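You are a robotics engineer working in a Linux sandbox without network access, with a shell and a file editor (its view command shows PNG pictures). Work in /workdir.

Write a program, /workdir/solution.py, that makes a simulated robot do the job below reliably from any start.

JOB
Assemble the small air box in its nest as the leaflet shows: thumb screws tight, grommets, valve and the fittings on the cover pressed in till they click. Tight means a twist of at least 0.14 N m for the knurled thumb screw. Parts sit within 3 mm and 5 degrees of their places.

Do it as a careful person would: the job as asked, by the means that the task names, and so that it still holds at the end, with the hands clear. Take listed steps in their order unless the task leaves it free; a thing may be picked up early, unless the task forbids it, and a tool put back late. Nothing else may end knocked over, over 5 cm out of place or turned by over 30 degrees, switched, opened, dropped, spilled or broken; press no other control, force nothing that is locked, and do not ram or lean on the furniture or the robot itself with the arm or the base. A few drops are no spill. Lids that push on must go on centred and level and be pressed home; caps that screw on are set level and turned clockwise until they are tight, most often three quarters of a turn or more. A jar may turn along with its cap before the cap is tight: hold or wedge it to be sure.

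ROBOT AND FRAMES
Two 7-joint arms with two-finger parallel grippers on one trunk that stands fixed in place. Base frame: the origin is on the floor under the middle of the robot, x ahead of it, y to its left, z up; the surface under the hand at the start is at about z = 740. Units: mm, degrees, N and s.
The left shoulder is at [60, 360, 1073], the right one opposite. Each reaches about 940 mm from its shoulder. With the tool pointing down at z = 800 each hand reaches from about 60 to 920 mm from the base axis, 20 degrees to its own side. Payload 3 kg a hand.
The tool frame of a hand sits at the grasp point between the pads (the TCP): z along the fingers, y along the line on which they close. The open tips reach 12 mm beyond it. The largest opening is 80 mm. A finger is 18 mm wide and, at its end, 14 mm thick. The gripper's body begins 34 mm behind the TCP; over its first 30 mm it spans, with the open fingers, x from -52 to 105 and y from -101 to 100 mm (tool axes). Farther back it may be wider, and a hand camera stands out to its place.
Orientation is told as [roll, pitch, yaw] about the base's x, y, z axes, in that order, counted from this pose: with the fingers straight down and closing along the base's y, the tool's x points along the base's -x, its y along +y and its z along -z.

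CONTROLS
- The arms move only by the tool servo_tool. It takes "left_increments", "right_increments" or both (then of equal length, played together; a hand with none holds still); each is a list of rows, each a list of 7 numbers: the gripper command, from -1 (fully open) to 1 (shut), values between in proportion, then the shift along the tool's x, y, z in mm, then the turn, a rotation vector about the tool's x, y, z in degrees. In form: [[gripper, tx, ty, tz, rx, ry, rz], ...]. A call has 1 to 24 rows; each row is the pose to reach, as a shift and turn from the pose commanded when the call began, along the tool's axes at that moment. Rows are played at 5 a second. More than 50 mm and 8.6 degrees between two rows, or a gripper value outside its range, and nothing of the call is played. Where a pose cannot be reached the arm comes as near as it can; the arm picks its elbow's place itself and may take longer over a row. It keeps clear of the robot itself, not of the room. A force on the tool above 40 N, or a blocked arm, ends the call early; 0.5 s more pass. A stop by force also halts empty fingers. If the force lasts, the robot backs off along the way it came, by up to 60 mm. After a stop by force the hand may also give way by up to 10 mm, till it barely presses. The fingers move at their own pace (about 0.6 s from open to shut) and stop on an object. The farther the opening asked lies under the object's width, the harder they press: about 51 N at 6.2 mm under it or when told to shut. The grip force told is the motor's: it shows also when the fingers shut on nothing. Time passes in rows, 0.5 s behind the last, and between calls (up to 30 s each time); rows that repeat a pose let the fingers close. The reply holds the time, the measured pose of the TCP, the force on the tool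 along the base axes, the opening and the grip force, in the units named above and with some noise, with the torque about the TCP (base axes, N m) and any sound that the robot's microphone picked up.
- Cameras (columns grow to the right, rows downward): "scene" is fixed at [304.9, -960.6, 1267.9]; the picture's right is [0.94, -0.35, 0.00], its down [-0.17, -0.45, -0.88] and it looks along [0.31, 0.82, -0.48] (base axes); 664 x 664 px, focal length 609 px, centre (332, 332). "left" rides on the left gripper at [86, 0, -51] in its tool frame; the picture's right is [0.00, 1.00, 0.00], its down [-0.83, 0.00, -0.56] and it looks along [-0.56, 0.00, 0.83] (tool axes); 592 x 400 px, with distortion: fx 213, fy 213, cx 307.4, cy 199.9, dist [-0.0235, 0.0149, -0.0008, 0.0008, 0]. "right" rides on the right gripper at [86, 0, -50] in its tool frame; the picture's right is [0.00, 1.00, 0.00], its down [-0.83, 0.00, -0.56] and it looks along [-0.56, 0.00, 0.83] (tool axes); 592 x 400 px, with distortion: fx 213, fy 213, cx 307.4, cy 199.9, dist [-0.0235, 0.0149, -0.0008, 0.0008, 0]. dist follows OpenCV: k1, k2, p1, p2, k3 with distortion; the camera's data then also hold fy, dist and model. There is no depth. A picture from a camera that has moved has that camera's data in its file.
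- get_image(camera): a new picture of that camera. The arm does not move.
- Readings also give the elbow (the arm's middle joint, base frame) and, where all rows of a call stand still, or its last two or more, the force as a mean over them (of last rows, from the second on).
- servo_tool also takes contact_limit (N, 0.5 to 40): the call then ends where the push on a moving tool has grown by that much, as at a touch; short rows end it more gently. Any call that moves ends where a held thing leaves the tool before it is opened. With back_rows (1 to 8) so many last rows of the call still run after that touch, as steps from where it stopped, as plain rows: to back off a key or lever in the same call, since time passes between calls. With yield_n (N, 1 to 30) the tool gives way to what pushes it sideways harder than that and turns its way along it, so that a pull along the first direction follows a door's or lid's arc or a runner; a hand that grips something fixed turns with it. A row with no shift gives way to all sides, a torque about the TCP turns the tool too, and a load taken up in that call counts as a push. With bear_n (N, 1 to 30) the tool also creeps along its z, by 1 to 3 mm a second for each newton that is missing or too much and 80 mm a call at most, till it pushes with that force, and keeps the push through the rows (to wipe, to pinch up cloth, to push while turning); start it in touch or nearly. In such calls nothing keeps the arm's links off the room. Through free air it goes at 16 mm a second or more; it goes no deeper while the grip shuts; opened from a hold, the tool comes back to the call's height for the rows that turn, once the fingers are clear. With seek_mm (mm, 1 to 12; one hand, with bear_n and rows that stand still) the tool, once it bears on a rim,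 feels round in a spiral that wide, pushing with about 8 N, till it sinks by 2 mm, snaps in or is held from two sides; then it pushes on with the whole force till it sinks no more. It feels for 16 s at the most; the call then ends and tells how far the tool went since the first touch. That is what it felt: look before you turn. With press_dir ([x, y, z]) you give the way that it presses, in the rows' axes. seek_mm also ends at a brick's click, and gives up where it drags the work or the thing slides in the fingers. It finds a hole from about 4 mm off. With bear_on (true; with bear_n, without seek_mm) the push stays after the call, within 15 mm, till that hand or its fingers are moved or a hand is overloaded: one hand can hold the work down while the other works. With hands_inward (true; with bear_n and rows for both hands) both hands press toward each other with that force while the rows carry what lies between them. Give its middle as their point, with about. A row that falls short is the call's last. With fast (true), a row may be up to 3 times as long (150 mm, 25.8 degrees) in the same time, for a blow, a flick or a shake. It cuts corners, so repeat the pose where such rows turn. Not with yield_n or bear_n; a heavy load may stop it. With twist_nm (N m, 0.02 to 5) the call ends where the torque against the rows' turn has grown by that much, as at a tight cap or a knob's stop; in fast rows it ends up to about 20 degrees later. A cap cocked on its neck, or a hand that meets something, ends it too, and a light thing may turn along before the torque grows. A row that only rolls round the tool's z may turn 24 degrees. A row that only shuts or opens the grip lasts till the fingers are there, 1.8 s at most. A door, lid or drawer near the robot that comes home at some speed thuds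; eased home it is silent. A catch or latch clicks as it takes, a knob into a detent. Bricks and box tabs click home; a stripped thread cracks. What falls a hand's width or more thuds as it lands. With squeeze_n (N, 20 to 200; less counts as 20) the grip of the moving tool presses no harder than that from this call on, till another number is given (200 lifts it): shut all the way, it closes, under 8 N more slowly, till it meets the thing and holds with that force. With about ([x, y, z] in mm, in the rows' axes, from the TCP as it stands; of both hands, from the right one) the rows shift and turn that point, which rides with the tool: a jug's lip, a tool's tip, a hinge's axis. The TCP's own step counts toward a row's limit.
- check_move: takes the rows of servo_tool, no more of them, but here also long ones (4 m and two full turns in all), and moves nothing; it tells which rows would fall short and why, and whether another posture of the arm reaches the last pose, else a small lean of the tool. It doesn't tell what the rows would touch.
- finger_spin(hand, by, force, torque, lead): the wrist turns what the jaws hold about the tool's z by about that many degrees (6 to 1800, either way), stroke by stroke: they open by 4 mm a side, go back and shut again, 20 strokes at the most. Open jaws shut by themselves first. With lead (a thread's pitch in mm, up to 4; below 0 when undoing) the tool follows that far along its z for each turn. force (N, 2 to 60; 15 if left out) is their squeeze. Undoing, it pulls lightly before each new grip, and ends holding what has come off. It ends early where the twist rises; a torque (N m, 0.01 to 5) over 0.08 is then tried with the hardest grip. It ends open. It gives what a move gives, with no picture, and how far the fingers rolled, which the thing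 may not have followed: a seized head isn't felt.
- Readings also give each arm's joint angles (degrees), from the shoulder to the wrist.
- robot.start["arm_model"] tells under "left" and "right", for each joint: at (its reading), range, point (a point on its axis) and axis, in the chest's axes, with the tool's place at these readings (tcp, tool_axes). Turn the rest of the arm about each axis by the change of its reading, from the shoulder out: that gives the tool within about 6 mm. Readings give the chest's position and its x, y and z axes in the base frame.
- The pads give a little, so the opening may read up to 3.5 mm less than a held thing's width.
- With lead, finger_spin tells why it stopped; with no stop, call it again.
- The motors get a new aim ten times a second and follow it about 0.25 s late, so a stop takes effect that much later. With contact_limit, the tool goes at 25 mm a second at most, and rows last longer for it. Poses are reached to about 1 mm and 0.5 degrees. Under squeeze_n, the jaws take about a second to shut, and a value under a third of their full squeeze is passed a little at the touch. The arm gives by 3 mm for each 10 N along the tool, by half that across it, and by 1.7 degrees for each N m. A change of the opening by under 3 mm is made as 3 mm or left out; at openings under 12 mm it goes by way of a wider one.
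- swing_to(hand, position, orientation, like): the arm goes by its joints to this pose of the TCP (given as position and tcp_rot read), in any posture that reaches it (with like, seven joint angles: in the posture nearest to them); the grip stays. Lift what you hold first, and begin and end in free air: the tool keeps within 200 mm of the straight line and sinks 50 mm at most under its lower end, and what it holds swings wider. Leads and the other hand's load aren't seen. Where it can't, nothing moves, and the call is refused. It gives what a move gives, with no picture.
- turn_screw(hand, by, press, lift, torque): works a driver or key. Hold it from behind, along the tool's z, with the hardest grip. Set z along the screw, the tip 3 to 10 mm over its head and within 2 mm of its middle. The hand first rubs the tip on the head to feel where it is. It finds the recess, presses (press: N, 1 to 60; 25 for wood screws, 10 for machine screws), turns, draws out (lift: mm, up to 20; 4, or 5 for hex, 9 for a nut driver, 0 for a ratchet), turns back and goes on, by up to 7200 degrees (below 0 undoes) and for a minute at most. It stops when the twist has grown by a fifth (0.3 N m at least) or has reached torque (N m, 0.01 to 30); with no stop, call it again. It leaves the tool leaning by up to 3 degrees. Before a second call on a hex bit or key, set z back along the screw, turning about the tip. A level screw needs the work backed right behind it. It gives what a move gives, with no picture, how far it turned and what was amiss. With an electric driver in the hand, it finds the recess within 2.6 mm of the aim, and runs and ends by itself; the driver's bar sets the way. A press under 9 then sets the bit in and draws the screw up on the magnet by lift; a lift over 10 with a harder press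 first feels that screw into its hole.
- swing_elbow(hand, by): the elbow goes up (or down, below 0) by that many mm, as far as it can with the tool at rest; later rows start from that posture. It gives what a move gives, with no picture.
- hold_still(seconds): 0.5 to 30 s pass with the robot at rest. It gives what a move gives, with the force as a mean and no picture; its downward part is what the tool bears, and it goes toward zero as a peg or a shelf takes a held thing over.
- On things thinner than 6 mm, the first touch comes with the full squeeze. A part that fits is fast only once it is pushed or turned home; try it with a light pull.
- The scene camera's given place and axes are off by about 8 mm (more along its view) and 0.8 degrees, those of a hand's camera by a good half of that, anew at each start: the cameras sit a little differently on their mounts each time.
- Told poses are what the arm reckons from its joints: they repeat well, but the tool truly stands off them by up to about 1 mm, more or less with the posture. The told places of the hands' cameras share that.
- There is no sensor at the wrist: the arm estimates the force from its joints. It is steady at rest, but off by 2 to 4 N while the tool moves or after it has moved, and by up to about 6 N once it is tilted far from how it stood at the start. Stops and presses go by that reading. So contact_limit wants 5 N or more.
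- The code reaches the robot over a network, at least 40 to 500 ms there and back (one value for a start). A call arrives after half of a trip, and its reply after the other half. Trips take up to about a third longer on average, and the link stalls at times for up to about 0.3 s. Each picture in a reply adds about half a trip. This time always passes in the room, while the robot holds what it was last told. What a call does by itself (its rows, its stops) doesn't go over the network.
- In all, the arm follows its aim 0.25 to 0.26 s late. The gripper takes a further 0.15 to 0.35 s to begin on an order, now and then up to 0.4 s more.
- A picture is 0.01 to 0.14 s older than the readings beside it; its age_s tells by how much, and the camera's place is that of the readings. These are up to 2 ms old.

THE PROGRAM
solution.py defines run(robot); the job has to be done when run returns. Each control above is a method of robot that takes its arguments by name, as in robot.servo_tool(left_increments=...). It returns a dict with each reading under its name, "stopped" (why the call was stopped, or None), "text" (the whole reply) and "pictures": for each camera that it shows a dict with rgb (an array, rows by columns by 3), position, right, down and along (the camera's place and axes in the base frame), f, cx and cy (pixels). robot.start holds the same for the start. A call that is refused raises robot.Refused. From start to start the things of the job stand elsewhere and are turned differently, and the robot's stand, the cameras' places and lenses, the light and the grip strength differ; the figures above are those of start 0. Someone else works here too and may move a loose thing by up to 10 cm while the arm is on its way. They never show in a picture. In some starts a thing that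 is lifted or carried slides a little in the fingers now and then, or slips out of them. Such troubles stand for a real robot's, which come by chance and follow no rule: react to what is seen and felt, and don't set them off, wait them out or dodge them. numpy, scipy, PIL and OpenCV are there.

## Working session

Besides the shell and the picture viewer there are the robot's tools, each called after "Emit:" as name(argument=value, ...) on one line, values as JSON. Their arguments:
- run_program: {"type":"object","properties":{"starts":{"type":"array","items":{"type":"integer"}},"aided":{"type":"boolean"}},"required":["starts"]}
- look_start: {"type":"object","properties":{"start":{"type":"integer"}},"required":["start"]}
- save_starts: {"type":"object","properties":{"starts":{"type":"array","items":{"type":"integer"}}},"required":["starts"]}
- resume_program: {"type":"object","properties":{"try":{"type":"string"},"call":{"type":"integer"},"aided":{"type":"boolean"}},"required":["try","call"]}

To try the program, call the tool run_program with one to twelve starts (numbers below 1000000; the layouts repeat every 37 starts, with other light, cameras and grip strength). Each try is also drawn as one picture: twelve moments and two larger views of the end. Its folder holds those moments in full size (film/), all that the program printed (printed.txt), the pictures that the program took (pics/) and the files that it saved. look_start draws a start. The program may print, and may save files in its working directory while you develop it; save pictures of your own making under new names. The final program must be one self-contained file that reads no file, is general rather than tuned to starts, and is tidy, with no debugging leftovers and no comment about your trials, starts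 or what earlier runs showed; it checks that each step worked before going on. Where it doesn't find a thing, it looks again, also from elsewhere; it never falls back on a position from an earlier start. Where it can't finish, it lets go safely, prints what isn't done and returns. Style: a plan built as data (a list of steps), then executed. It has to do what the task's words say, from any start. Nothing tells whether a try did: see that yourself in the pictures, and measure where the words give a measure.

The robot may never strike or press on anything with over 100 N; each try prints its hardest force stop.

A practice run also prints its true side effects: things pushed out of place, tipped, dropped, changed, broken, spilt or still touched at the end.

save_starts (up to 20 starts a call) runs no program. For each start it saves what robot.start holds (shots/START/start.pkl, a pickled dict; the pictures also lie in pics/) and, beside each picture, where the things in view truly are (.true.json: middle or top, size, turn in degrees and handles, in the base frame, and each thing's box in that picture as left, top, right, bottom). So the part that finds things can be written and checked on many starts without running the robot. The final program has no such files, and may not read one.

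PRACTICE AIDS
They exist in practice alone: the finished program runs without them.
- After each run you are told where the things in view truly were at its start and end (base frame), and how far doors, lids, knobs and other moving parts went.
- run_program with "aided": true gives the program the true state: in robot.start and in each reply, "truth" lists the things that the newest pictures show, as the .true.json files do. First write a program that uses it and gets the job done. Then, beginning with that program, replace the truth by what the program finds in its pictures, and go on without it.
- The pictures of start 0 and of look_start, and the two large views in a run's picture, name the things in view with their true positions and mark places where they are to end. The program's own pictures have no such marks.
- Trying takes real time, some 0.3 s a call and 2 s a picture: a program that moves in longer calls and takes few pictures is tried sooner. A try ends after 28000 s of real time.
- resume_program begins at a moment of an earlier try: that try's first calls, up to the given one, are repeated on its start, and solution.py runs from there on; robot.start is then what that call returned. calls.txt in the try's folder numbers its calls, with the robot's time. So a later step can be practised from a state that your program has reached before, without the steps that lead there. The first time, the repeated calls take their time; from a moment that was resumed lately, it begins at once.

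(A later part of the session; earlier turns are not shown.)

```bash
cd /workdir && cat src/60_plan.py src/80_run.py
```

```text
# ------------------------------------------------------------ planning grasps

@dataclass(frozen=True)
class Grip:
    """Two faces of a part: their middle, the part's axis that joins them, their distance and half their length."""
    middle: tuple
    axis: str
    width: float
    half: float
    price: float = 0.0


@dataclass(frozen=True)
class Handling:
    """How a kind of part is gripped and set down."""
    grips: tuple
    symmetry: int = 24      # how many turns about its axis look alike
    rests: tuple = (0, 90)  # the tilts at which it may be set down on the table
    rights: float = 8       # how far off such a tilt it may be let go
    squeeze: float = 30
    squash: float = 0       # for soft parts: the share of their width to which the jaws close
    large: bool = False
    holes: tuple = ()       # where its underside comes to lie when it is stood in a hole of the trays


def waist(z0, z1, width, price=0.0):
    return Grip((0, 0, (z0 + z1) / 2), "y", width, (z1 - z0) / 2, price)


def ends(height, half):
    return Grip((0, 0, height / 2), "z", height, half, 0.8)


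HANDLING = {
    "grommet": Handling((waist(10.1, 18, 21.6), waist(0, 10, 13, 0.8), ends(18, 6)), rests=(0, 90, 180), rights=16, squash=0.7),
    "bush": Handling((waist(17.1, 25, 13.4), waist(2, 14, 7.2, 0.8), ends(25, 3.5)), rests=(80,), rights=16),
    "valve": Handling((waist(8, 18, 15.5), waist(0, 8, 9.2, 0.8), ends(18, 4.5)), rests=(0, 90, 180), squash=0.76),
    "baffle": Handling((Grip((0, 0, 17.8), "x", 11.5, 4.2), *(Grip((0, s * 32, 16), "x", 2.5, 5, 1.5) for s in SIGNS)), 2, (0,), 0),
    "grid": Handling((waist(1, 9, 10.7), *(Grip((s * 42, 0, 5), "y", 10.7, 4, 1.5) for s in SIGNS),
                      *(Grip((0, s * 53.8, 4.6), "y", 3.5, 4, 4) for s in SIGNS),
                      *(Grip((s * 27.9, t * 18, 4.5), "x", 2.5, 3.5, 4) for s in SIGNS for t in SIGNS)),
                     2, (0,), 0, 40, large=True),
    "filter": Handling((waist(23.5, 36, 10.5),), 2, (0,), 0, 40, large=True),
    "cover": Handling((Grip((*TUBE, 48), "x", 44, 9),), 1, (0,), 0, 50, large=True),
    "screw": Handling((waist(32.6, 43, 21.3), waist(16.5, 27, 11, 0.8), ends(43, 2.4)), rests=(75,), rights=16, squeeze=40),
    "bung": Handling((waist(11, 21, 15.7), waist(0, 7, 10.5, 0.8), ends(21, 5)), rests=(0, 98, 180)),
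    "elbow": Handling((waist(13, 27, 15.7), Grip((9, 0, 21.9), "x", 33.7, 5), ends(30.5, 5)), 1, (90,), squeeze=40,
                      holes=((254, 185, 4.3), (-24, 142.3, 11.3), (-120, 142.3, 11.3))),
    "sensor": Handling((waist(11.1, 24.1, 18.1), Grip((7, 0, 18.8), "x", 40, 4.3), ends(24.1, 4.3)), 1, (0, 90), squeeze=40),
    "straightener": Handling((waist(14, 26, 11.9), waist(0, 13.5, 39.2, 0.8)), rests=(0,)),
    "cap": Handling((waist(12.8, 26.2, 41.3), waist(2, 12, 55.1, 1.5)), rests=(0,)),
}
OPENINGS = ((14, 0), (8, 0.4), (4.5, 1.5))      # how much wider than the part the jaws may open, and at what price

@functools.cache
def grasps_of(kind):
    """The ways to grip a part: tool poses in its frame, widths, and prices for how poorly the pads lie on it."""
    handling, found = HANDLING[kind], []
    for grip in handling.grips:
        closing, boxes = {"x": turn(Z, 90), "y": np.eye(3), "z": turn(X, 90)}[grip.axis], finger_boxes(grip.width + 1)
        skin = SHAPES[kind].skin - grip.middle
        skin = skin[(abs(skin @ closing[:, 1]) > grip.width / 2) & (np.linalg.norm(skin, axis=1) < 65)]
        leans = np.arange(-180, 180, 15 if grip.price else 7.5)
        leans = leans[abs(leans) < (5 if grip.axis == "z" and handling.symmetry > 2 else 50 if handling.large else 181)]
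        flips = (0, 180) if handling.symmetry == 1 or grip.axis == "z" else (0,)
        for flip, lean, x, z in itertools.product(flips, leans, (0, -2.5, 2.5, -5, 5), (5.5, 7.5, 9.5, 11.5)):
            R = closing @ turn(Z, flip) @ turn(Y, lean) @ DOWN
            line = np.linspace(-grip.half, grip.half, 21)[:, None] * (closing[:, 2] @ R) + (x, 0, z)
            on_pad = np.mean((abs(line[:, 0]) < 9) & (line[:, 2] < TIP))
            points = (skin @ R + (x, 0, z))[:, None]
            if on_pad * grip.half > 1.6 and not np.all((points > boxes[:, 0] - 0.3) & (points < boxes[:, 1] + 0.3), -1).any():
                found.append((frame(grip.middle - R @ (x, 0, z), R), grip.width,
                              grip.price + 3 * (1 - on_pad) ** 2 + 0.2 * (x / 5) ** 2 + 0.02 * z))
    return tuple(map(np.array, zip(*found)))


@dataclass(eq=False)
class Site:
    """Where a part is, or is to go, and for each arm and grasp the price, pose and opening with which it is held there."""
    thing: Thing
    grasps: tuple
    prices: np.ndarray
    tools: np.ndarray
    openings: np.ndarray
    pinched: bool = False   # the hold is not on two faces, so the part may turn in it
    seat: object = None     # the seat that it is in, if it is in one


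def stance_prices(tools, room, sore):
    """For each arm, the price of tool poses: for leaning, for being near its limits, and for having failed before."""
    lean, roll = angle(tools[:, :3, 2], -Z), angle(tools[:, :3, 1], Z) - 90
    failed = sum(np.all(abs(tools - tool)[:, :3] < (0.3, 0.3, 0.3, 20), (1, 2)) for tool in sore)
    return np.where(room > 0, 0.6 * (lean / 45) ** 2 + (roll / 22) ** 2 + 3 * failed + 1.5 * (1 - room / 15).clip(0) ** 2, np.inf)


def site(thing, arms, relief, sore=(), choice=None, slack=0, price=0.0):
    """Works out a site for a choice of grasps, or for all. The hand may lean off a grasp by up to the slack."""
    choice = choice or grasps_of(thing.kind)
    (grasps, widths, _), symmetry, pose = choice, HANDLING[thing.kind].symmetry, thing.pose
    if symmetry > 2:
        level = (Y if abs(tilt(pose) - 90) > 82 else np.cross(Z, pose[:3, 2])) @ pose[:3, :3]
        pose = pose @ flat(0, 0, 0, np.degrees(np.arctan2(-level[0], level[1])))
    held = (pose @ frame(R=turn(Z, np.arange(symmetry) * 360 / symmetry)))[:, None] @ grasps
    k, held, relief = np.nonzero(held[..., 2, 2] < 0)[1], held[held[..., 2, 2] < 0], relief.near(thing.middle, [thing])
    found = Site(thing, choice, np.full((len(arms), len(grasps)), np.inf), np.zeros((len(arms), len(grasps), 4, 4)),
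                 np.zeros((len(arms), len(grasps))))
    for off in range(-slack, slack + 1, 8):
        tools = held @ twisted(np.eye(4), turn(Y, off), 8 * Z)
        i = np.flatnonzero((angle(tools[:, :3, 2], -Z) < 84) & (abs(angle(tools[:, :3, 1], Z) - 90) < 40))
        i = i[relief.spare(tools[i], BODY[::11], 0) > 0]
        room = np.array([arm.chain.solve(tools[i])[1] for arm in arms])
        i, room = i[room.max(0) > 0], room[:, room.max(0) > 0]
        tools, fingers, openings = tools[i], np.full(len(i), np.inf), np.zeros(len(i))
        body = price + abs(off) / 11 + relief.crowding(tools, BODY, BODY_GRADES)
        for width, (wider, extra) in itertools.product(set(widths), OPENINGS):
            j, opening = np.flatnonzero((widths[k[i]] == width) & (body < np.inf) & (fingers > extra)), max(width + wider, 12)
            tried = extra + relief.crowding(tools[j], finger_points(opening), FINGER_GRADES)
            j, tried = j[tried < fingers[j]], tried[tried < fingers[j]]
            fingers[j], openings[j] = tried, opening
        for a, prices in enumerate(body + fingers + stance_prices(tools, room, sore)):
            j = np.argsort(prices)
            j = j[np.unique(k[i][j], return_index=True)[1]]
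            j = j[prices[j] < found.prices[a, k[i][j]]]
            found.prices[a, k[i][j]], found.tools[a, k[i][j]], found.openings[a, k[i][j]] = prices[j], tools[j], openings[j]
    return found


def pad_contacts(points):
    """For sets of points in the tool frame: their least and greatest y between the pads, and a price for a poor hold."""
    x, y, z = np.moveaxis(points, -1, 0)
    inside, ends, centres, price = np.minimum(9 - abs(x), np.minimum(TIP - z, z + 6)), [], [], 0
    for sign in (-1, 1):
        outer, pad, core = (np.where(inside > margin, sign * y, -99) for margin in (-1.2, 0, 1.8))
        weights = np.exp((pad - pad.max(1, keepdims=True)) / 0.6)
        ends.append(sign * pad.max(1))
        centres.append(np.c_[np.sum(weights * x, 1), np.sum(weights * z, 1)] / weights.sum(1, keepdims=True))
        slope, depth = (outer.max(1) - core.max(1)) / 3, np.max(inside * (weights > 0.25), 1)
        price += 4 * slope ** 2 + 0.1 * (6.5 - depth).clip(0) ** 2
    width = ends[1] - ends[0]
    askew = np.linalg.norm(centres[1] - centres[0], axis=1) / np.maximum(width, 1)
    return *ends, np.minimum(price + 5 * askew ** 2, 60) + 3 * (6.5 - width).clip(0, 9)


def pinch(thing, arms, bare, sore, random):
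    """A site for a part in a tight spot, with one hold: the best that a random search over the hand's poses finds."""
    def crowding(relief, poses, points, grades):
        prices = relief.crowding(poses, points, grades)
        prices[prices == np.inf] = 14 - relief.spare(poses[prices == np.inf], points[::3], grades[-1][0]).clip(-30, 0) / 2
        return prices

    def jaws(relief, tools, openings, grades):
        return np.max([crowding(relief, shifted(T, openings[:, None] / 2 * T[:, :3, 1]), finger, grades)
                       for T in (tools, tools @ flat(0, 0, 0, 180))], 0)

    def rate(genes):
        """A gene: yaw, lean and roll, a point near the fingertips, how far off centre the part is, and the play."""
        R = turn(Z, genes[:, 0]) @ turn(Y, genes[:, 1]) @ turn(X, genes[:, 2]) @ DOWN
        tcp = genes[:, 3:6] - 8 * R[:, :, 2]
        low, high, hold = pad_contacts((skin - tcp[:, None].astype("f4")) @ R.astype("f4"))
        tools = frame(tcp + ((low + high) / 2 + genes[:, 6])[:, None] * R[:, :, 1], R)
        widths, play = (high - low).clip(0), genes[:, 7].clip(3, 14)
        openings = (widths + play + 2 * abs(genes[:, 6])).clip(12, 80)
        prices = hold + 0.3 * abs(genes[:, 6]) + 1.5 * ((14 - play) / 9.5) ** 3 + crowding(relief, tools, BODY, BODY_GRADES) \
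            + jaws(relief, tools, openings, FINGER_GRADES) + 0.5 * jaws(bare, tools, widths, FINGER_GRADES[2:])
        room = np.array([arm.chain.solve(tools)[1] for arm in arms])
        return prices + stance_prices(tools, room.clip(0.01), sore) + (room <= 0) * (14 - room / 5), tools, widths, openings

    skin, finger = thing.skin.astype("f4"), finger_points(0)[finger_points(0)[:, 1] >= 0]
    bare, relief = bare.near(thing.middle), bare.near(thing.middle, [thing])
    genes = np.c_[random.uniform((0, -45, -35), (360, 70, 35), (3000, 3)), random.choice(skin, 3000), np.tile((0, 6), (3000, 1))]
    prices = np.concatenate([rate(batch)[0].min(0) for batch in np.split(genes, 6)])
    for count in np.geomspace(250, 8, 24).astype(int):      # each of the best goes on to the best of its offspring
        genes, prices = genes[np.argsort(prices)[:count]], np.sort(prices)[:count]
        scales = random.choice((0.25, 0.6, 1.5), (500 // count, count, 1)) * (8, 6, 5, 1.8, 1.8, 1.8, 0.5, 2)
        brood = genes + scales * random.normal(size=scales.shape)
        tried = np.vstack([prices, rate(brood.reshape(-1, 8))[0].min(0).reshape(-1, count)])
        genes, prices = np.vstack([genes[None], brood])[tried.argmin(0), np.arange(count)], tried.min(0)
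    best = genes[[np.argmin(prices)]]
    prices, tools, widths, openings = rate(best)
    grasps = inverse(thing.pose) @ tools @ frame(-best[0, 6] * Y)
    return Site(thing, (grasps, widths, np.zeros(1)), np.where(prices < 14, prices, np.inf),
                np.array([tools] * len(arms)), np.array([openings] * len(arms)), True)


@dataclass(eq=False)
class Move:
    """A part carried from one site to another with one grasp."""
    start: Site
    end: Site

    def __post_init__(self):
        prices = self.start.prices + self.end.prices + self.start.grasps[2]
        self.arm, k = np.unravel_index(np.argmin(prices), prices.shape)
        self.price, self.grasp, self.width = prices[self.arm, k], self.start.grasps[0][k], self.start.grasps[1][k]
        self.effort = self.start.prices[self.arm, k] + self.start.grasps[2][k]
        self.take, self.opening, self.give = self.start.tools[self.arm, k], self.start.openings[self.arm, k], self.end.tools[self.arm, k]


def free_spots(kind, arms, relief, box, count=3):
    """Places on the table with much room around them, in easy reach of both arms if there are such."""
    points = lattice(box, [TABLE], 20).reshape(-1, 3).astype(float)
    room = np.sum([relief.at(points, within) == TABLE for within in range(20, 141, 20)], 0) * 20.0
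    reach = np.array([arm.chain.solve(frame(points + 20 * Z, DOWN))[1] for arm in arms]).clip(-20, 20)
    worth = np.where(room > SHAPES[kind].radius + 10, room + 2 * reach.sum(0), -np.inf)
    for _ in range(count):
        if worth.max() > -np.inf:
            yield points[np.argmax(worth)]
            worth[np.linalg.norm(points - points[np.argmax(worth)], axis=1) < 110] = -np.inf


def resting(kind, spot, as_it_is=None):
    """The poses in which a part may be set down on a spot, with prices. It may also be let go as it is turned, a little above."""
    shape, handling = SHAPES[kind], HANDLING[kind]
    ways = [(turn(X, side * lean), 0) for lean in handling.rests for side in SIGNS[:1 + (handling.symmetry == 1 and lean > 0)]]
    for lying, drop in ways + [(as_it_is, drop) for drop in (1, 6, 12) if as_it_is is not None]:
        for yaw in [0] if handling.symmetry > 2 and abs(lying[2, 2]) > 0.9999 else range(0, 360, 30):
            R = turn(Z, yaw) @ lying
            pose = frame(spot - R @ shape.middle * (1, 1, 0) + Z * (drop - np.min(shape.skin @ R[2])), R)
            yield Thing(kind, shape, pose), 2 * bool(drop) + drop / 3


def cheapest_way(starts, ends, stops=(), toll=2.0):
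    """The cheapest chain of moves from one of the starts to one of the ends, by way of stops at a toll each.
    A stop is a pair of sites: for setting the part down, and for taking it up again."""
    def price(way):
        return sum(move.price + toll for move in way)

    ways, found = {start: [] for start in starts}, []
    for _ in range(3):
        found += [way + [Move(here, end)] for here, way in ways.items() for end in ends]
        ways = {up: min((way + [Move(here, down)] for here, way in ways.items()), key=price) for down, up in stops}
    return min((way for way in found if price(way) < np.inf), key=price, default=None)

# ------------------------------------------------------------------- the plan

def steps(seats, *actions):
    return [(action, seat) for seat in seats for action in actions]


GROMMETS = [Seat("grommet", "housing", flat(*ear, 17), entry=7.8, let_go=3, push=30, rest=1.5) for ear in EARS]
BUSHES = [Seat("bush", "housing", flat(*ear, 18.5), entry=16.9, let_go=7, push=30) for ear in EARS]
BAFFLE = Seat("baffle", "housing", flat(-18, 0, 11), entry=22.3, let_go=1)
VALVE = Seat("valve", "housing", flat(*VALVE_BOSS, 12), entry=7.3, let_go=1, push=30, rest=5.1)
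GRID = Seat("grid", "housing", flat(0, 0, 33.7), entry=28.3, let_go=1)
FILTER = Seat("filter", "housing", flat(0, 0, 44), entry=18, let_go=1)
COVER = Seat("cover", "housing", flat(0, 0, 63.1), entry=4.5, let_go=0.5)
SCREWS = [Seat("screw", "cover", flat(*LUGS[k], -0.6), entry=10.6, let_go=5.5) for k in (0, 3, 1, 2)]
FITTINGS = [Seat("bung", "cover", flat(*BUNG_BOSS, 24), entry=7.5, let_go=2, push=30, rest=5.6),
            Seat("elbow", "cover", flat(*ELBOW_BOSS, 24, 180), entry=7.5, let_go=2, push=30, rest=5.6),
            Seat("sensor", "cover", flat(*SENSOR_BOSS, 25.1, -90), entry=6.6, let_go=2, push=30, rest=4.5),
            Seat("straightener", "cover", flat(*TUBE, 43.9), entry=13.7, let_go=2, push=8),
            Seat("cap", "cover", flat(*TUBE, 48.1), entry=9.5, let_go=2, push=30, rest=1.3)]

PLAN = [
    (Job.survey,),
    *steps(GROMMETS + BUSHES, Job.fit_part, Job.press),
    *steps([BAFFLE], Job.fit_part),
    *steps([VALVE], Job.fit_part, Job.press),
    *steps([GRID, FILTER, COVER], Job.fit_part),
    *steps(SCREWS, Job.locate_base, Job.fit_part, Job.start_screw),
    *steps(SCREWS, Job.tighten),
    *steps(FITTINGS, Job.fit_part, Job.press),
    (Job.hands_clear,),
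]
ATTEMPTS = 10


def attempt(job, step):
    """Carries out a step, or else recovers from the setback. After a pop, all that was pressed in is pressed again."""
    job.tries[step] += 1
    troubles = (Setback, job.arms[0].robot.Refused)
    try:
        step[0](job, *step[1:])
        job.done.add(step)
    except troubles as setback:
        print(f"{step[0].__name__}: {setback}")
        job.tries[step] += ATTEMPTS * isinstance(setback, DeadEnd)
        with contextlib.suppress(*troubles):
            job.recover()
    if "pop" in job.heard:
        job.heard.clear()
        job.done -= {other for other in job.done if Job.press in other}


def run(robot):
    job = Job(robot, Counter(step[1].kind for step in PLAN if Job.fit_part in step))
    while (to_do := [step for step in PLAN if step not in job.done]) and job.tries[to_do[0]] < ATTEMPTS:
        attempt(job, to_do[0])
    if to_do:
        attempt(job, PLAN[-1])
        print("Not done:", ", ".join(" ".join([action.__name__] + [s.kind for s in seat]) for action, *seat in to_do[:-1]))
    else:
        print("The air box is assembled.")
```

```bash
cd /workdir && cat src/65_bench.py exp/debug.py exp/head.py
```

```text
# ------------------------------------------------------------------ the bench

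OPTICS = np.array([(0, 1, 0), (-0.83, 0, -0.56), (-0.56, 0, 0.83)])     # a hand camera's right, down and along
SIGHT = turn(Y, -20) @ Z        # the middle of what it sees beyond the fingers
HAND = np.vstack([BODY[::3], finger_points(80)[::9], finger_points(12)[::9]])
HEADROOM = 66                   # hands and loads travel this far over the table at least, clear of anything not yet seen
FIXED = ("housing", "trays", *SCENERY)


def viewpoint(eye, yaw, lean):
    R = turn(Z, yaw) @ turn(Y, lean) @ DOWN
    return frame(eye - R @ CAMERA, R)


def around(point, reach):
    """The part of the bench within reach of a point."""
    return (max(point[0] - reach, BENCH[0]), min(point[0] + reach, BENCH[1]),
            max(point[1] - reach, BENCH[2]), min(point[1] + reach, BENCH[3]))


class Bench:
    """What is known of the things on the bench, and the means to get about among them and to look at them."""

    def __init__(self, robot, wanted):
        self.wanted, self.heard = wanted, set()
        self.arms = [Arm(robot, side, self.heard) for side in ("left", "right")]
        self.things, self.fitted, self.refuted, self.last_seen = [], {}, [], {}
        self.obscure = set()        # kinds of which the whole bench has shown no clear one

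    def the(self, kind):
        return next(t for t in self.things if t.kind == kind)

    def loose(self, kind=None):
        return [t for t in self.things if t.kind not in FIXED and t not in self.fitted.values() and kind in (None, t.kind)]

    def missing(self, kind):
        return self.wanted[kind] - sum(t.kind == kind for t in self.things)

    def beside(self, thing):
        return [t for t in self.things if t is not thing and np.linalg.norm(t.middle - thing.middle) < t.shape.radius + thing.shape.radius + 50]

    def relief(self, *without):
        return Relief(t for t in self.things if t not in without)

    def nearer_arm(self, point):
        return self.arms[int(point[1] < self.the("housing").pose[1, 3])]

    @staticmethod
    def clear(poses, points, relief):
        lowest = np.min(poses[:, 2, :3] @ points.T, 1) + poses[:, 2, 3]
        return (relief.spare(poses, points, 24) > 12) & (lowest > TABLE + HEADROOM)

    def go(self, arm, goal, opening=None):
        """Up, across at the lowest safe height, and down."""
        points, relief = np.vstack([HAND, arm.held.skin[::5]]) if arm.held else HAND, self.relief()
        detour = frame((450, (arm.pose[1, 3] + goal[1, 3]) / 2, 0), DOWN)
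        for via, height in itertools.product(([], [detour]), np.arange(TABLE + HEADROOM, 1100, 15)):
            corners = [raised(T, max(height - T[2, 3], 0)) for T in (arm.pose, *via, goal)]
            across = corners[:1] + [T for pair in itertools.pairwise(corners) for T in arm.chain.sweep(*pair)]
            if self.clear(np.array(across), points, relief).all() and arm.chain.solve(np.array(across))[1][1:].min() > -1:
                if corners[0][2, 3] > arm.pose[2, 3]:
                    arm.move(corners[0])
                arm.raise_elbow()
                arm.follow(across[1:] + (corners[-1:] + between(corners[-1], goal, 30) if height > goal[2, 3] else []), opening)
                return
        raise Setback(f"no way for the {arm.side} hand")

    def park(self, arm):
        if not arm.parked:
            self.go(arm, arm.home, 80)
            if abs(arm.joints[2]) > 45:
                arm.unwind()

    def travel(self, arm, goal, opening=None):
        """One arm works at a time: the other makes way first. An arm whose shoulder has wound up goes by way of home."""
        self.park(self.arms[arm is self.arms[0]])
        if abs(arm.joints[2]) > 110 and not arm.held:
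            self.park(arm)
        self.go(arm, goal, opening)

    def look_round(self, arm, points, distances, count, relief):
        """So many pictures that show the points well and from different sides."""
        cells = np.unique(np.round((points - points.mean(0))[:, :2] / (0.45 * distances[0])), axis=0, return_inverse=True)[1].ravel()
        aims = np.array([points[cells == k].mean(0) for k in range(cells.max() + 1)])
        R = (turn(Z, np.arange(0, 360, 30))[:, None] @ turn(Y, np.array([-25, -8, 10])) @ DOWN).reshape(-1, 3, 3)
        tools = np.concatenate([frame(aims[:, None] - R @ (CAMERA + d * SIGHT), R).reshape(-1, 4, 4) for d in distances])
        tools = tools[(arm.chain.solve(tools)[1] > 8) & self.clear(tools, HAND, self.relief())]
        postures, points = arm.chain.solve(np.concatenate([tools, [arm.pose]]))[0], points.astype("f4")
        rays = points - (tools[:, None, :3, :3] @ CAMERA + tools[:, None, :3, 3]).astype("f4")
        right, down, along = np.moveaxis(rays @ (tools[:, :3, :3] @ OPTICS.T).astype("f4"), -1, 0)
        shown = (abs(right) < 1.05 * along) & (down > -0.8 * along) & (down < 0.22 * along)
        for share in (0.03, 0.06, 0.1, 0.15, 0.21, 0.28, 0.4):
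            shown &= relief.at(points - share * rays) < points[:, 2] - share * rays[..., 2]
        worth, rays = shown * np.minimum(distances[0] / np.linalg.norm(rays, axis=-1), 1) ** 2, unit(rays)
        gains, chosen = worth / (1 + abs(postures[:-1] - postures[-1]).max(1, keepdims=True) / 500).astype("f4"), []
        while len(chosen) < count and gains.any():
            chosen.append(np.argmax(gains.sum(1)))
            gains *= 1 - worth[chosen[-1]] * (0.3 + 0.7 * np.sum(rays * rays[chosen[-1]], -1).clip(0) ** 6)
            gains[chosen[-1]] = 0
        views, here = [], -1
        while chosen:
            here = min(chosen, key=lambda c: max(gap(arm.pose, tools[c])[0] / 5, *abs(postures[c] - postures[here])))
            chosen.remove(here)
            with contextlib.suppress(Setback):
                self.travel(arm, tools[here], 80)
                views.append(arm.look())
        return views

    def look_over(self, box, distance, count, arms):
        """Pictures of a region, each arm taking the part on its side."""
        relief, points = self.relief(), lattice(box, [8], distance / 6).reshape(-1, 3).astype(float)
        points = points[Relief(t for t in self.things if t.kind in SCENERY).at(points, 10) == TABLE]
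        points[:, 2] += relief.at(points)
        shares = [points[[len(arms) == 1 or self.nearer_arm(p) is arm for p in points]] for arm in arms]
        return [view for arm, share in zip(arms, shares) if len(share)
                for view in self.look_round(arm, share, (distance, 1.3 * distance), round(count * len(share) / len(points)), relief)]

    def survey(self):
        """Finds the nest, corrects the cameras on it, and finds the parts."""
        views = []
        for arm, ys in ((self.arms[1], (-140, 30)), (self.arms[0], (300, 120)), (self.arms[1], (-330, -60))):
            for x, y in ((470, ys[0]), (600, ys[0]), (600, ys[1]), (470, ys[1])):
                self.travel(arm, viewpoint((x, y, TABLE + 220), 0, 15), 80)
                views.append(arm.look())
            station = find_station(views)
            if station[0].score > 0.2:
                break
        else:
            raise Setback("the housing is not to be seen")
        self.things = station + [Thing("room", SHAPES["room"], station[0].pose)] \
            + [Thing("leaflet", SHAPES["leaflet"], station[0].pose @ flat(x, 230, 0)) for x in (-28, 28)]
        x, y = station[0].pose[:2, 3]
        box = (x - 290, x + 380, y - 590, y + 500)
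        views += self.look_over(box, 225, 40, self.arms[::-1])
        calibrate(station, [v for v in views if np.linalg.norm(station[1].skin[::9] - v.eye, axis=1).min() < 270
                            or np.linalg.norm(station[0].middle - v.eye) < 270])
        self.the("room").pose, leaflet = station[0].pose, find_leaflet(views, station[0].pose)
        if leaflet.score > LIKELY:      # or else all the space in which it may stand is kept clear of
            self.things[3:] = [leaflet]
        self.take_stock(views, box)

    def take_stock(self, views, box, first=None):
        """Looks in pictures of a region for the parts that are missing."""
        for kind in (k for k in LARGE if k in self.wanted and self.missing(k)):
            thing = find_large(kind, views, self.things)
            if thing and thing.score > LIKELY:
                self.things.append(thing)
        wanted = {k: self.missing(k) for k in sorted(SMALL, key=lambda k: k != first)}
        self.things += find_small(wanted, views, self.things, box, self.refuted)

    def measured(self, thing, views):
        """A loose thing as new pictures show it."""
        others = self.beside(thing)
        views = nearest_views(thing, views, 5, others)
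        if thing.kind in LARGE:
            return fit(thing, views, others, (9, 6, 4, 3, 2, 1.5))
        relief = self.relief(thing)
        again = judged(fit(thing, views, others), views, others, relief)
        return max(at_rest(again, views, others, relief), best_near(thing.kind, thing.skin.mean(0), views, others, relief),
                   key=lambda t: t.score)

    def forget(self, thing):
        self.things.remove(thing)
        self.last_seen[thing.kind] = thing.middle

    def examine(self, arm, thing):
        """Has a close look at a loose thing, and at what stands beside it. False if that doesn't bear it out."""
        distances = np.array((150, 190, 240) if thing.shape.radius > 50 else (125, 155, 195, 250))
        seen, views, least = thing, [], LIKELY if thing.kind in self.obscure or thing.kind in LARGE else CLEAR
        for count, farther in ((3, 0), (4, 12)):
            views += self.look_round(arm, seen.skin[::len(seen.skin) // 30], distances + farther, count, self.relief(thing))
            seen = self.measured(thing, views)
            if not 0.27 < seen.score < 0.46:
                break
        for other in set(self.beside(thing)) & set(self.loose()):
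            other.pose = self.sighted(other, views).pose
        if seen.score < least:
            self.forget(thing)
            self.refuted.append(thing)
            return False
        thing.pose, thing.score = seen.pose, seen.score
        return True

    def sighted(self, thing, views):
        """A thing whose pose is known well, as the hand sees it from where it is now."""
        seen = fit(thing, views, self.beside(thing), (4, 3, 2, 1.5), NEARLY, thing)
        return seen if seen.score > LIKELY and gap(seen.pose, thing.pose)[0] < 4 else thing

    def search(self, kind):
        """Looks for a part, first where one was last seen and then all over the bench. Pauses after each patch."""
        origin = self.the("housing").middle
        last = self.last_seen.get(kind, origin)
        patches = [origin + (x, y, 0) for x in (-180, 40, 260) for y in range(-520, 521, 260)]
        for middle in [last] * (kind in self.last_seen) + sorted(patches, key=lambda p: np.linalg.norm(p - last)):
            box = around(middle, 150)
            views = self.look_over(box, 175, 8, [self.nearer_arm(middle)])
            for thing in (t for t in self.loose() if np.all(abs(t.middle - middle)[:2] < 140)):
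                if self.measured(thing, views).score < (LIKELY if thing.kind in LARGE else CLEAR):
                    self.forget(thing)
            self.take_stock(views, box, kind)
            yield

# ======================= development only =======================
import pickle,time,os,resource,sys
np.set_printoptions(precision=1,suppress=True,linewidth=200)
LOG=open('log.txt','w'); ST=dict(call=0,job=None,views=[],step=-1)
def log(*a):
    j=ST['job']; t=max(x.reply['t'] for x in j.arms) if j else 0
    print(f'[{ST["call"]} {t:.0f}s]',*a,file=LOG,flush=True)
class Counting:
    def __init__(s,r): s.r=r; s.start=r.start; s.Refused=r.Refused
    def __getattr__(s,n):
        def f(**k):
            ST['call']+=1; r=getattr(s.r,n)(**k)
            if n.startswith('swing'): log('     ',n)
            if r.get('heard'): log('     heard',r['heard'])
            if r.get('stopped') and 'changed by as much' not in r['stopped']: log('     stopped:',r['stopped'][:200])
            for key in r:
                if 'out of reach' in key and n!='swing_elbow': log('     ',key,r[key],r.get(key.split()[0]+'_joint angles'))
            for side in ('left','right'):
                q=r.get(side+'_joint angles')
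                if q is not None and (abs(q[2])>90)!=ST.get(side,False): ST[side]=abs(q[2])>90; log('      posture',side,q)
            return r
        return f
def loc(p): return place(inverse(ST['job'].the('housing').pose),p)
def dT(T):
    R=T[:3,:3]; l=angle(R[:,2],-Z); return f"{'u' if R[2,0]>0 else 'd'}{l:.0f}"+(f"r{abs(angle(R[:,1],Z)-90):.0f}" if abs(R[2,1])>.1 else '')+f"y{heading(T@frame(R=DOWN)):.0f}"
def dt(t): return f'{t.kind}{t.middle} t{tilt(t.pose):.0f} s{t.score:.2f}'
def wrap(cls,name,before=None,after=None):
    f=getattr(cls,name)
    @functools.wraps(f)
    def g(*a,**k):
        c=before(*a,**k) if before else None
        r=f(*a,**k)
        if after: after(c,r,*a,**k)
        return r
    setattr(cls,name,g)
def _look(c,v,arm):
    j=ST['job']; v.call=ST['call']
    ST['views'].append(dict(call=ST['call'],side=arm.side,tool=arm.told,opening=arm.opening,mount=(arm.rig.mount,arm.rig.offset),who=sys._getframe(2).f_code.co_name,
        things=[(t.kind,t.pose.astype('f4')) for t in j.things],held=arm.held and (arm.held.kind,arm.held.pose)))
    with open('looks.pkl','ab') as f: pickle.dump(ST['views'].pop(),f)
wrap(Arm,'look',after=_look)
wrap(Arm,'feel',after=lambda c,r,arm,T,*a:log(f'    feel {r:.1f} z{arm.pose[2,3]:.1f} xy{(arm.pose-T)[:2,3]}','touch' if arm.trouble else ''))
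wrap(Arm,'bear',lambda arm,*a,**k:arm.pose,lambda c,r,arm,*a,**k:log(f'    bear{a}{k or ""} d{(arm.pose-c)[:3,3]} z{arm.pose[2,3]:.1f} F{arm.force}'))
wrap(Arm,'read',after=lambda c,r,arm,rep:(setattr(arm,'force',np.array(rep[arm.side+'_force'])),'fingers rolled' in rep and log('    spin',rep['fingers rolled'],f'z{arm.pose[2,3]:.1f}')))
wrap(Bench,'take_stock',lambda j,*a:list(j.things),lambda c,r,j,v,*a:log(f'  stock({len(v)} views):',*[dt(t) for t in j.things if t not in c],'| missing',[k for k in j.wanted if j.missing(k)]))
wrap(Bench,'look_over',lambda j,box,*a:log('  look over',np.round(box)))
wrap(Bench,'measured',after=lambda c,r,j,t,v:log('  measured',dt(r),'local',loc(r.middle),'moved %.1f %.0f'%(np.linalg.norm(r.middle-t.middle),angle(r.pose[:3,2],t.pose[:3,2])),f'(was s{t.score:.2f})'))
wrap(Bench,'examine',after=lambda c,r,j,arm,t:r or log('  REFUTED',dt(t)))
wrap(Bench,'sighted',after=lambda c,r,j,t,v:(t.kind in('housing','cover','trays') or len(v)==1) and log(f'    sighted {t.kind} {(r.pose-t.pose)[:3,3]} {heading(r.pose)-heading(t.pose):.1f} s{r.score:.2f} n{len(v)}' if r is not t else f'    sighted {t.kind} FAILED'))
wrap(Job,'way',after=lambda c,r,j,*a:log('  way',r and ' > '.join(f'{"LR"[m.arm]}{"*"*m.start.pinched} w{m.width:.0f}/{m.opening:.0f} {dT(m.take)}-{dT(m.give)} t{tilt(m.end.thing.pose):.0f}{"H"*bool(m.end.seat)} ({m.effort:.1f}/{m.price:.1f})' for m in r)))
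wrap(Job,'check_load',lambda j,arm,v:arm.held,lambda c,r,j,arm,v:log(f'    load {arm.held.middle-c.middle} {rotvec(arm.held.pose[:3,:3]@c.pose[:3,:3].T)}',f's{arm.held.score:.2f}' if arm.held is not c else 'NOFIT',f'w{arm.opening} gf{arm.grip_force}'))
wrap(Job,'grip',after=lambda c,r,j,arm,k,w:log(f'    grip {bool(r)} w{arm.opening}/{w:.1f} gf{arm.grip_force}'))
wrap(Job,'insert',lambda j,arm,s,b=None:log('  insert'))
wrap(Job,'set_down',lambda j,*a:log('  set_down'))
wrap(Job,'release',after=lambda c,r,j,*a:log('  released at',loc(r.pose[:3,3]),'tilt %.1f'%tilt(r.pose)))
wrap(Job,'lies_in',after=lambda c,r,j,t,s:sys._getframe(2).f_code.co_name=='locate' and log('  seat',t.kind,(inverse(j.seated(s).pose)@t.pose)[:3,3],'tilt %.1f yaw %.2f'%(tilt(t.pose),(heading(inverse(j.seated(s).pose)@t.pose)+90)%180-90)))
wrap(Job,'has_slid',after=lambda c,r,j,a:r and log('  SLID'))
wrap(Job,'upright',after=lambda c,r,j,*a:log('  upright',r[0].side,r[1] is not None and dT(r[1])))
def _play(c,r,arm,poses,*a,**k):
    if sys._getframe(2).f_code.co_name=='tighten': log(f'    turn {heading(c)-heading(arm.pose):.0f} tz{-arm.torque[2]:.2f} gf{arm.grip_force}')
wrap(Arm,'play',lambda arm,*a,**k:arm.pose,_play)
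wrap(Arm,'jaws',after=lambda c,r,arm,o,**k:sys._getframe(2).f_code.co_name=='tighten' and log(f'    jaws {o} tz{-arm.torque[2]:.2f}'))
_print=print
def print(*a,**k):
    if 'file' not in k: log('!!',*a)
    _print(*a,**k)
SEATS=list(dict.fromkeys(s[1] for s in PLAN if len(s)>1))
def state(j):
    ix=j.things.index
    return dict(things=[(t.kind,t.pose,t.score) for t in j.things],seats=[(SEATS.index(s),ix(t),0) for s,t in j.fitted.items()],mounts=[(a.rig.mount,a.rig.offset) for a in j.arms],sore=j.sore,last=j.last_seen,call=ST['call'],start=ST['start'],done=[PLAN.index(s) for s in j.done],heard=[j.heard])
def restore(j,d):
    j.things=[Thing(k,SHAPES[k],T,s) for k,T,s in d['things']]; j.fitted={SEATS[s]:j.things[t] for s,t,a in d['seats']}; j.last_seen=d['last']; j.done={PLAN[n] for n in d['done']}
    j.heard.update(*d['heard'])
    for a,m in zip(j.arms,d['mounts']): a.rig.mount,a.rig.offset=m
def run(robot):
    d=RESUME and pickle.load(open(f'/workdir/runs/{RESUME[0]}/state{RESUME[1]}.pkl','rb'))
    if d: robot.start={**d['start'],**robot.start}; ST['call']=d['call']
    ST['start']={k:v for k,v in robot.start.items() if k not in('pictures','truth')}
    job=Job(Counting(robot),Counter(step[1].kind for step in PLAN if Job.fit_part in step)); ST['job']=job; tries=job.tries
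    if d: restore(job,d)
    while (to_do:=[s for s in PLAN if s not in job.done]) and tries[to_do[0]]<ATTEMPTS:
        step=to_do[0]; n=PLAN.index(step)
        if n>=STOP or os.path.exists('stop') or os.path.exists('../stop'): break
        if n and not os.path.exists(f'state{n}.pkl'): job.arms[0].play([job.arms[0].pose]); pickle.dump(state(job),open(f'state{n}.pkl','wb'))
        log(f'STEP {n} {step[0].__name__} {step[-1].kind if len(step)>1 else ""} try {tries[step]+1} cpu {time.process_time():.0f}'); attempt(job,step)
        if n==0: log('leaflet',[(loc(t.pose[:3,3]),round(t.score,2)) for t in job.things if t.kind=='leaflet'],'mounts',*[(a.rig.mount[:3,3],rotvec(a.rig.mount[:3,:3]),a.rig.offset) for a in job.arms])
    if to_do: attempt(job,PLAN[-1])
    print(f'FAILED at {n}' if to_do else 'DONE',f't={job.arms[1].reply["t"]:.0f} cpu={time.process_time():.0f} mem={resource.getrusage(0).ru_maxrss/1e3:.0f}')

import pickle,sys
np.set_printoptions(precision=1,suppress=True,linewidth=200)
def begin(robot,run):
    import glob
    d=pickle.load(open(sorted(glob.glob(f'/workdir/runs/{run}/state*.pkl'))[0],'rb')); robot.start={**d['start'],**robot.start}
    arms=[Arm(robot,s,set()) for s in ('left','right')]
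    for a,m in zip(arms,d['mounts']): a.rig.mount,a.rig.offset=m
    return arms
OUT=open('out.txt','w')
def out(*a): print(*a,file=OUT,flush=True)
def show(arm,tag):
    r=arm.reply; s=arm.side; out(tag,'t%.1f'%r['t'],r[s+'_position'],'F',r[s+'_force'],'w',r[s+'_gripper_width'],r[s+'_finger_force'],r.get('heard') or '',(r.get('stopped') or '')[:60])
def truth(robot,names=('grommet','housing','cover','filter','bush','sleeve'),cam='scene'):
    p=robot.get_image(camera=cam); t=p.get('truth') or []; t=t['things'] if isinstance(t,dict) else t
    out('   ',p.get('heard') or '',*[f"{x['name'].split()[-1][:4]}{[round(v) for v in x['centre']]}t{x.get('tilt')}".replace(' ','') for x in t if any(n in x['name'] for n in names)])
    return t
def seis(robot,tag='',cam='scene',names=('grommet','housing','cover','bush','screw')):
    p=robot.get_image(camera=cam); t=p.get('truth') or []; t=t['things'] if isinstance(t,dict) else t
    h=[w for w in ('pop','snap','thud','click') if w in str(p.get('heard'))+p.get('text','')[:0]]
    out('   ',tag,*h,*[f"{x['name'].split()[-1][:2]}{x['centre'][0]:.0f},{x['centre'][1]:.0f},{x['centre'][2]:.0f}t{x.get('tilt')}y{x['yaw']:.0f}" for x in t if any(n in x['name'] for n in names) and ('screw' not in x['name'] or x['centre'][2]>790)])
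    return p
def things(p,name): 
    t=p['truth']; t=t['things'] if isinstance(t,dict) else t
    return [x for x in t if name in x['name']]
class Seis:
    def __init__(s,robot): s.r=robot; s.b=None; s()
    def __call__(s):
        p=s.r.get_image(camera='scene'); b=[(np.array(x['centre']),x['yaw']) for x in things(p,'bush')]; old,s.b=s.b,b; s.p=p
        d=[] if old is None else [abs((y-min(old,key=lambda o:np.linalg.norm(o[0]-c))[1]+180)%360-180) if abs(c[2]-771)<2 else -1 for c,y in b]
        f=lambda n:' '.join(f"{x['centre'][0]:.0f},{x['centre'][1]:.0f},{x['centre'][2]:.0f}t{x.get('tilt')}" for x in things(p,n) if x['centre'][2]>770)
        return f"[{' '.join('%.0f'%v for v in d)}] sc {f('screw')} co {f('cover')} ho {f('housing')}"
```

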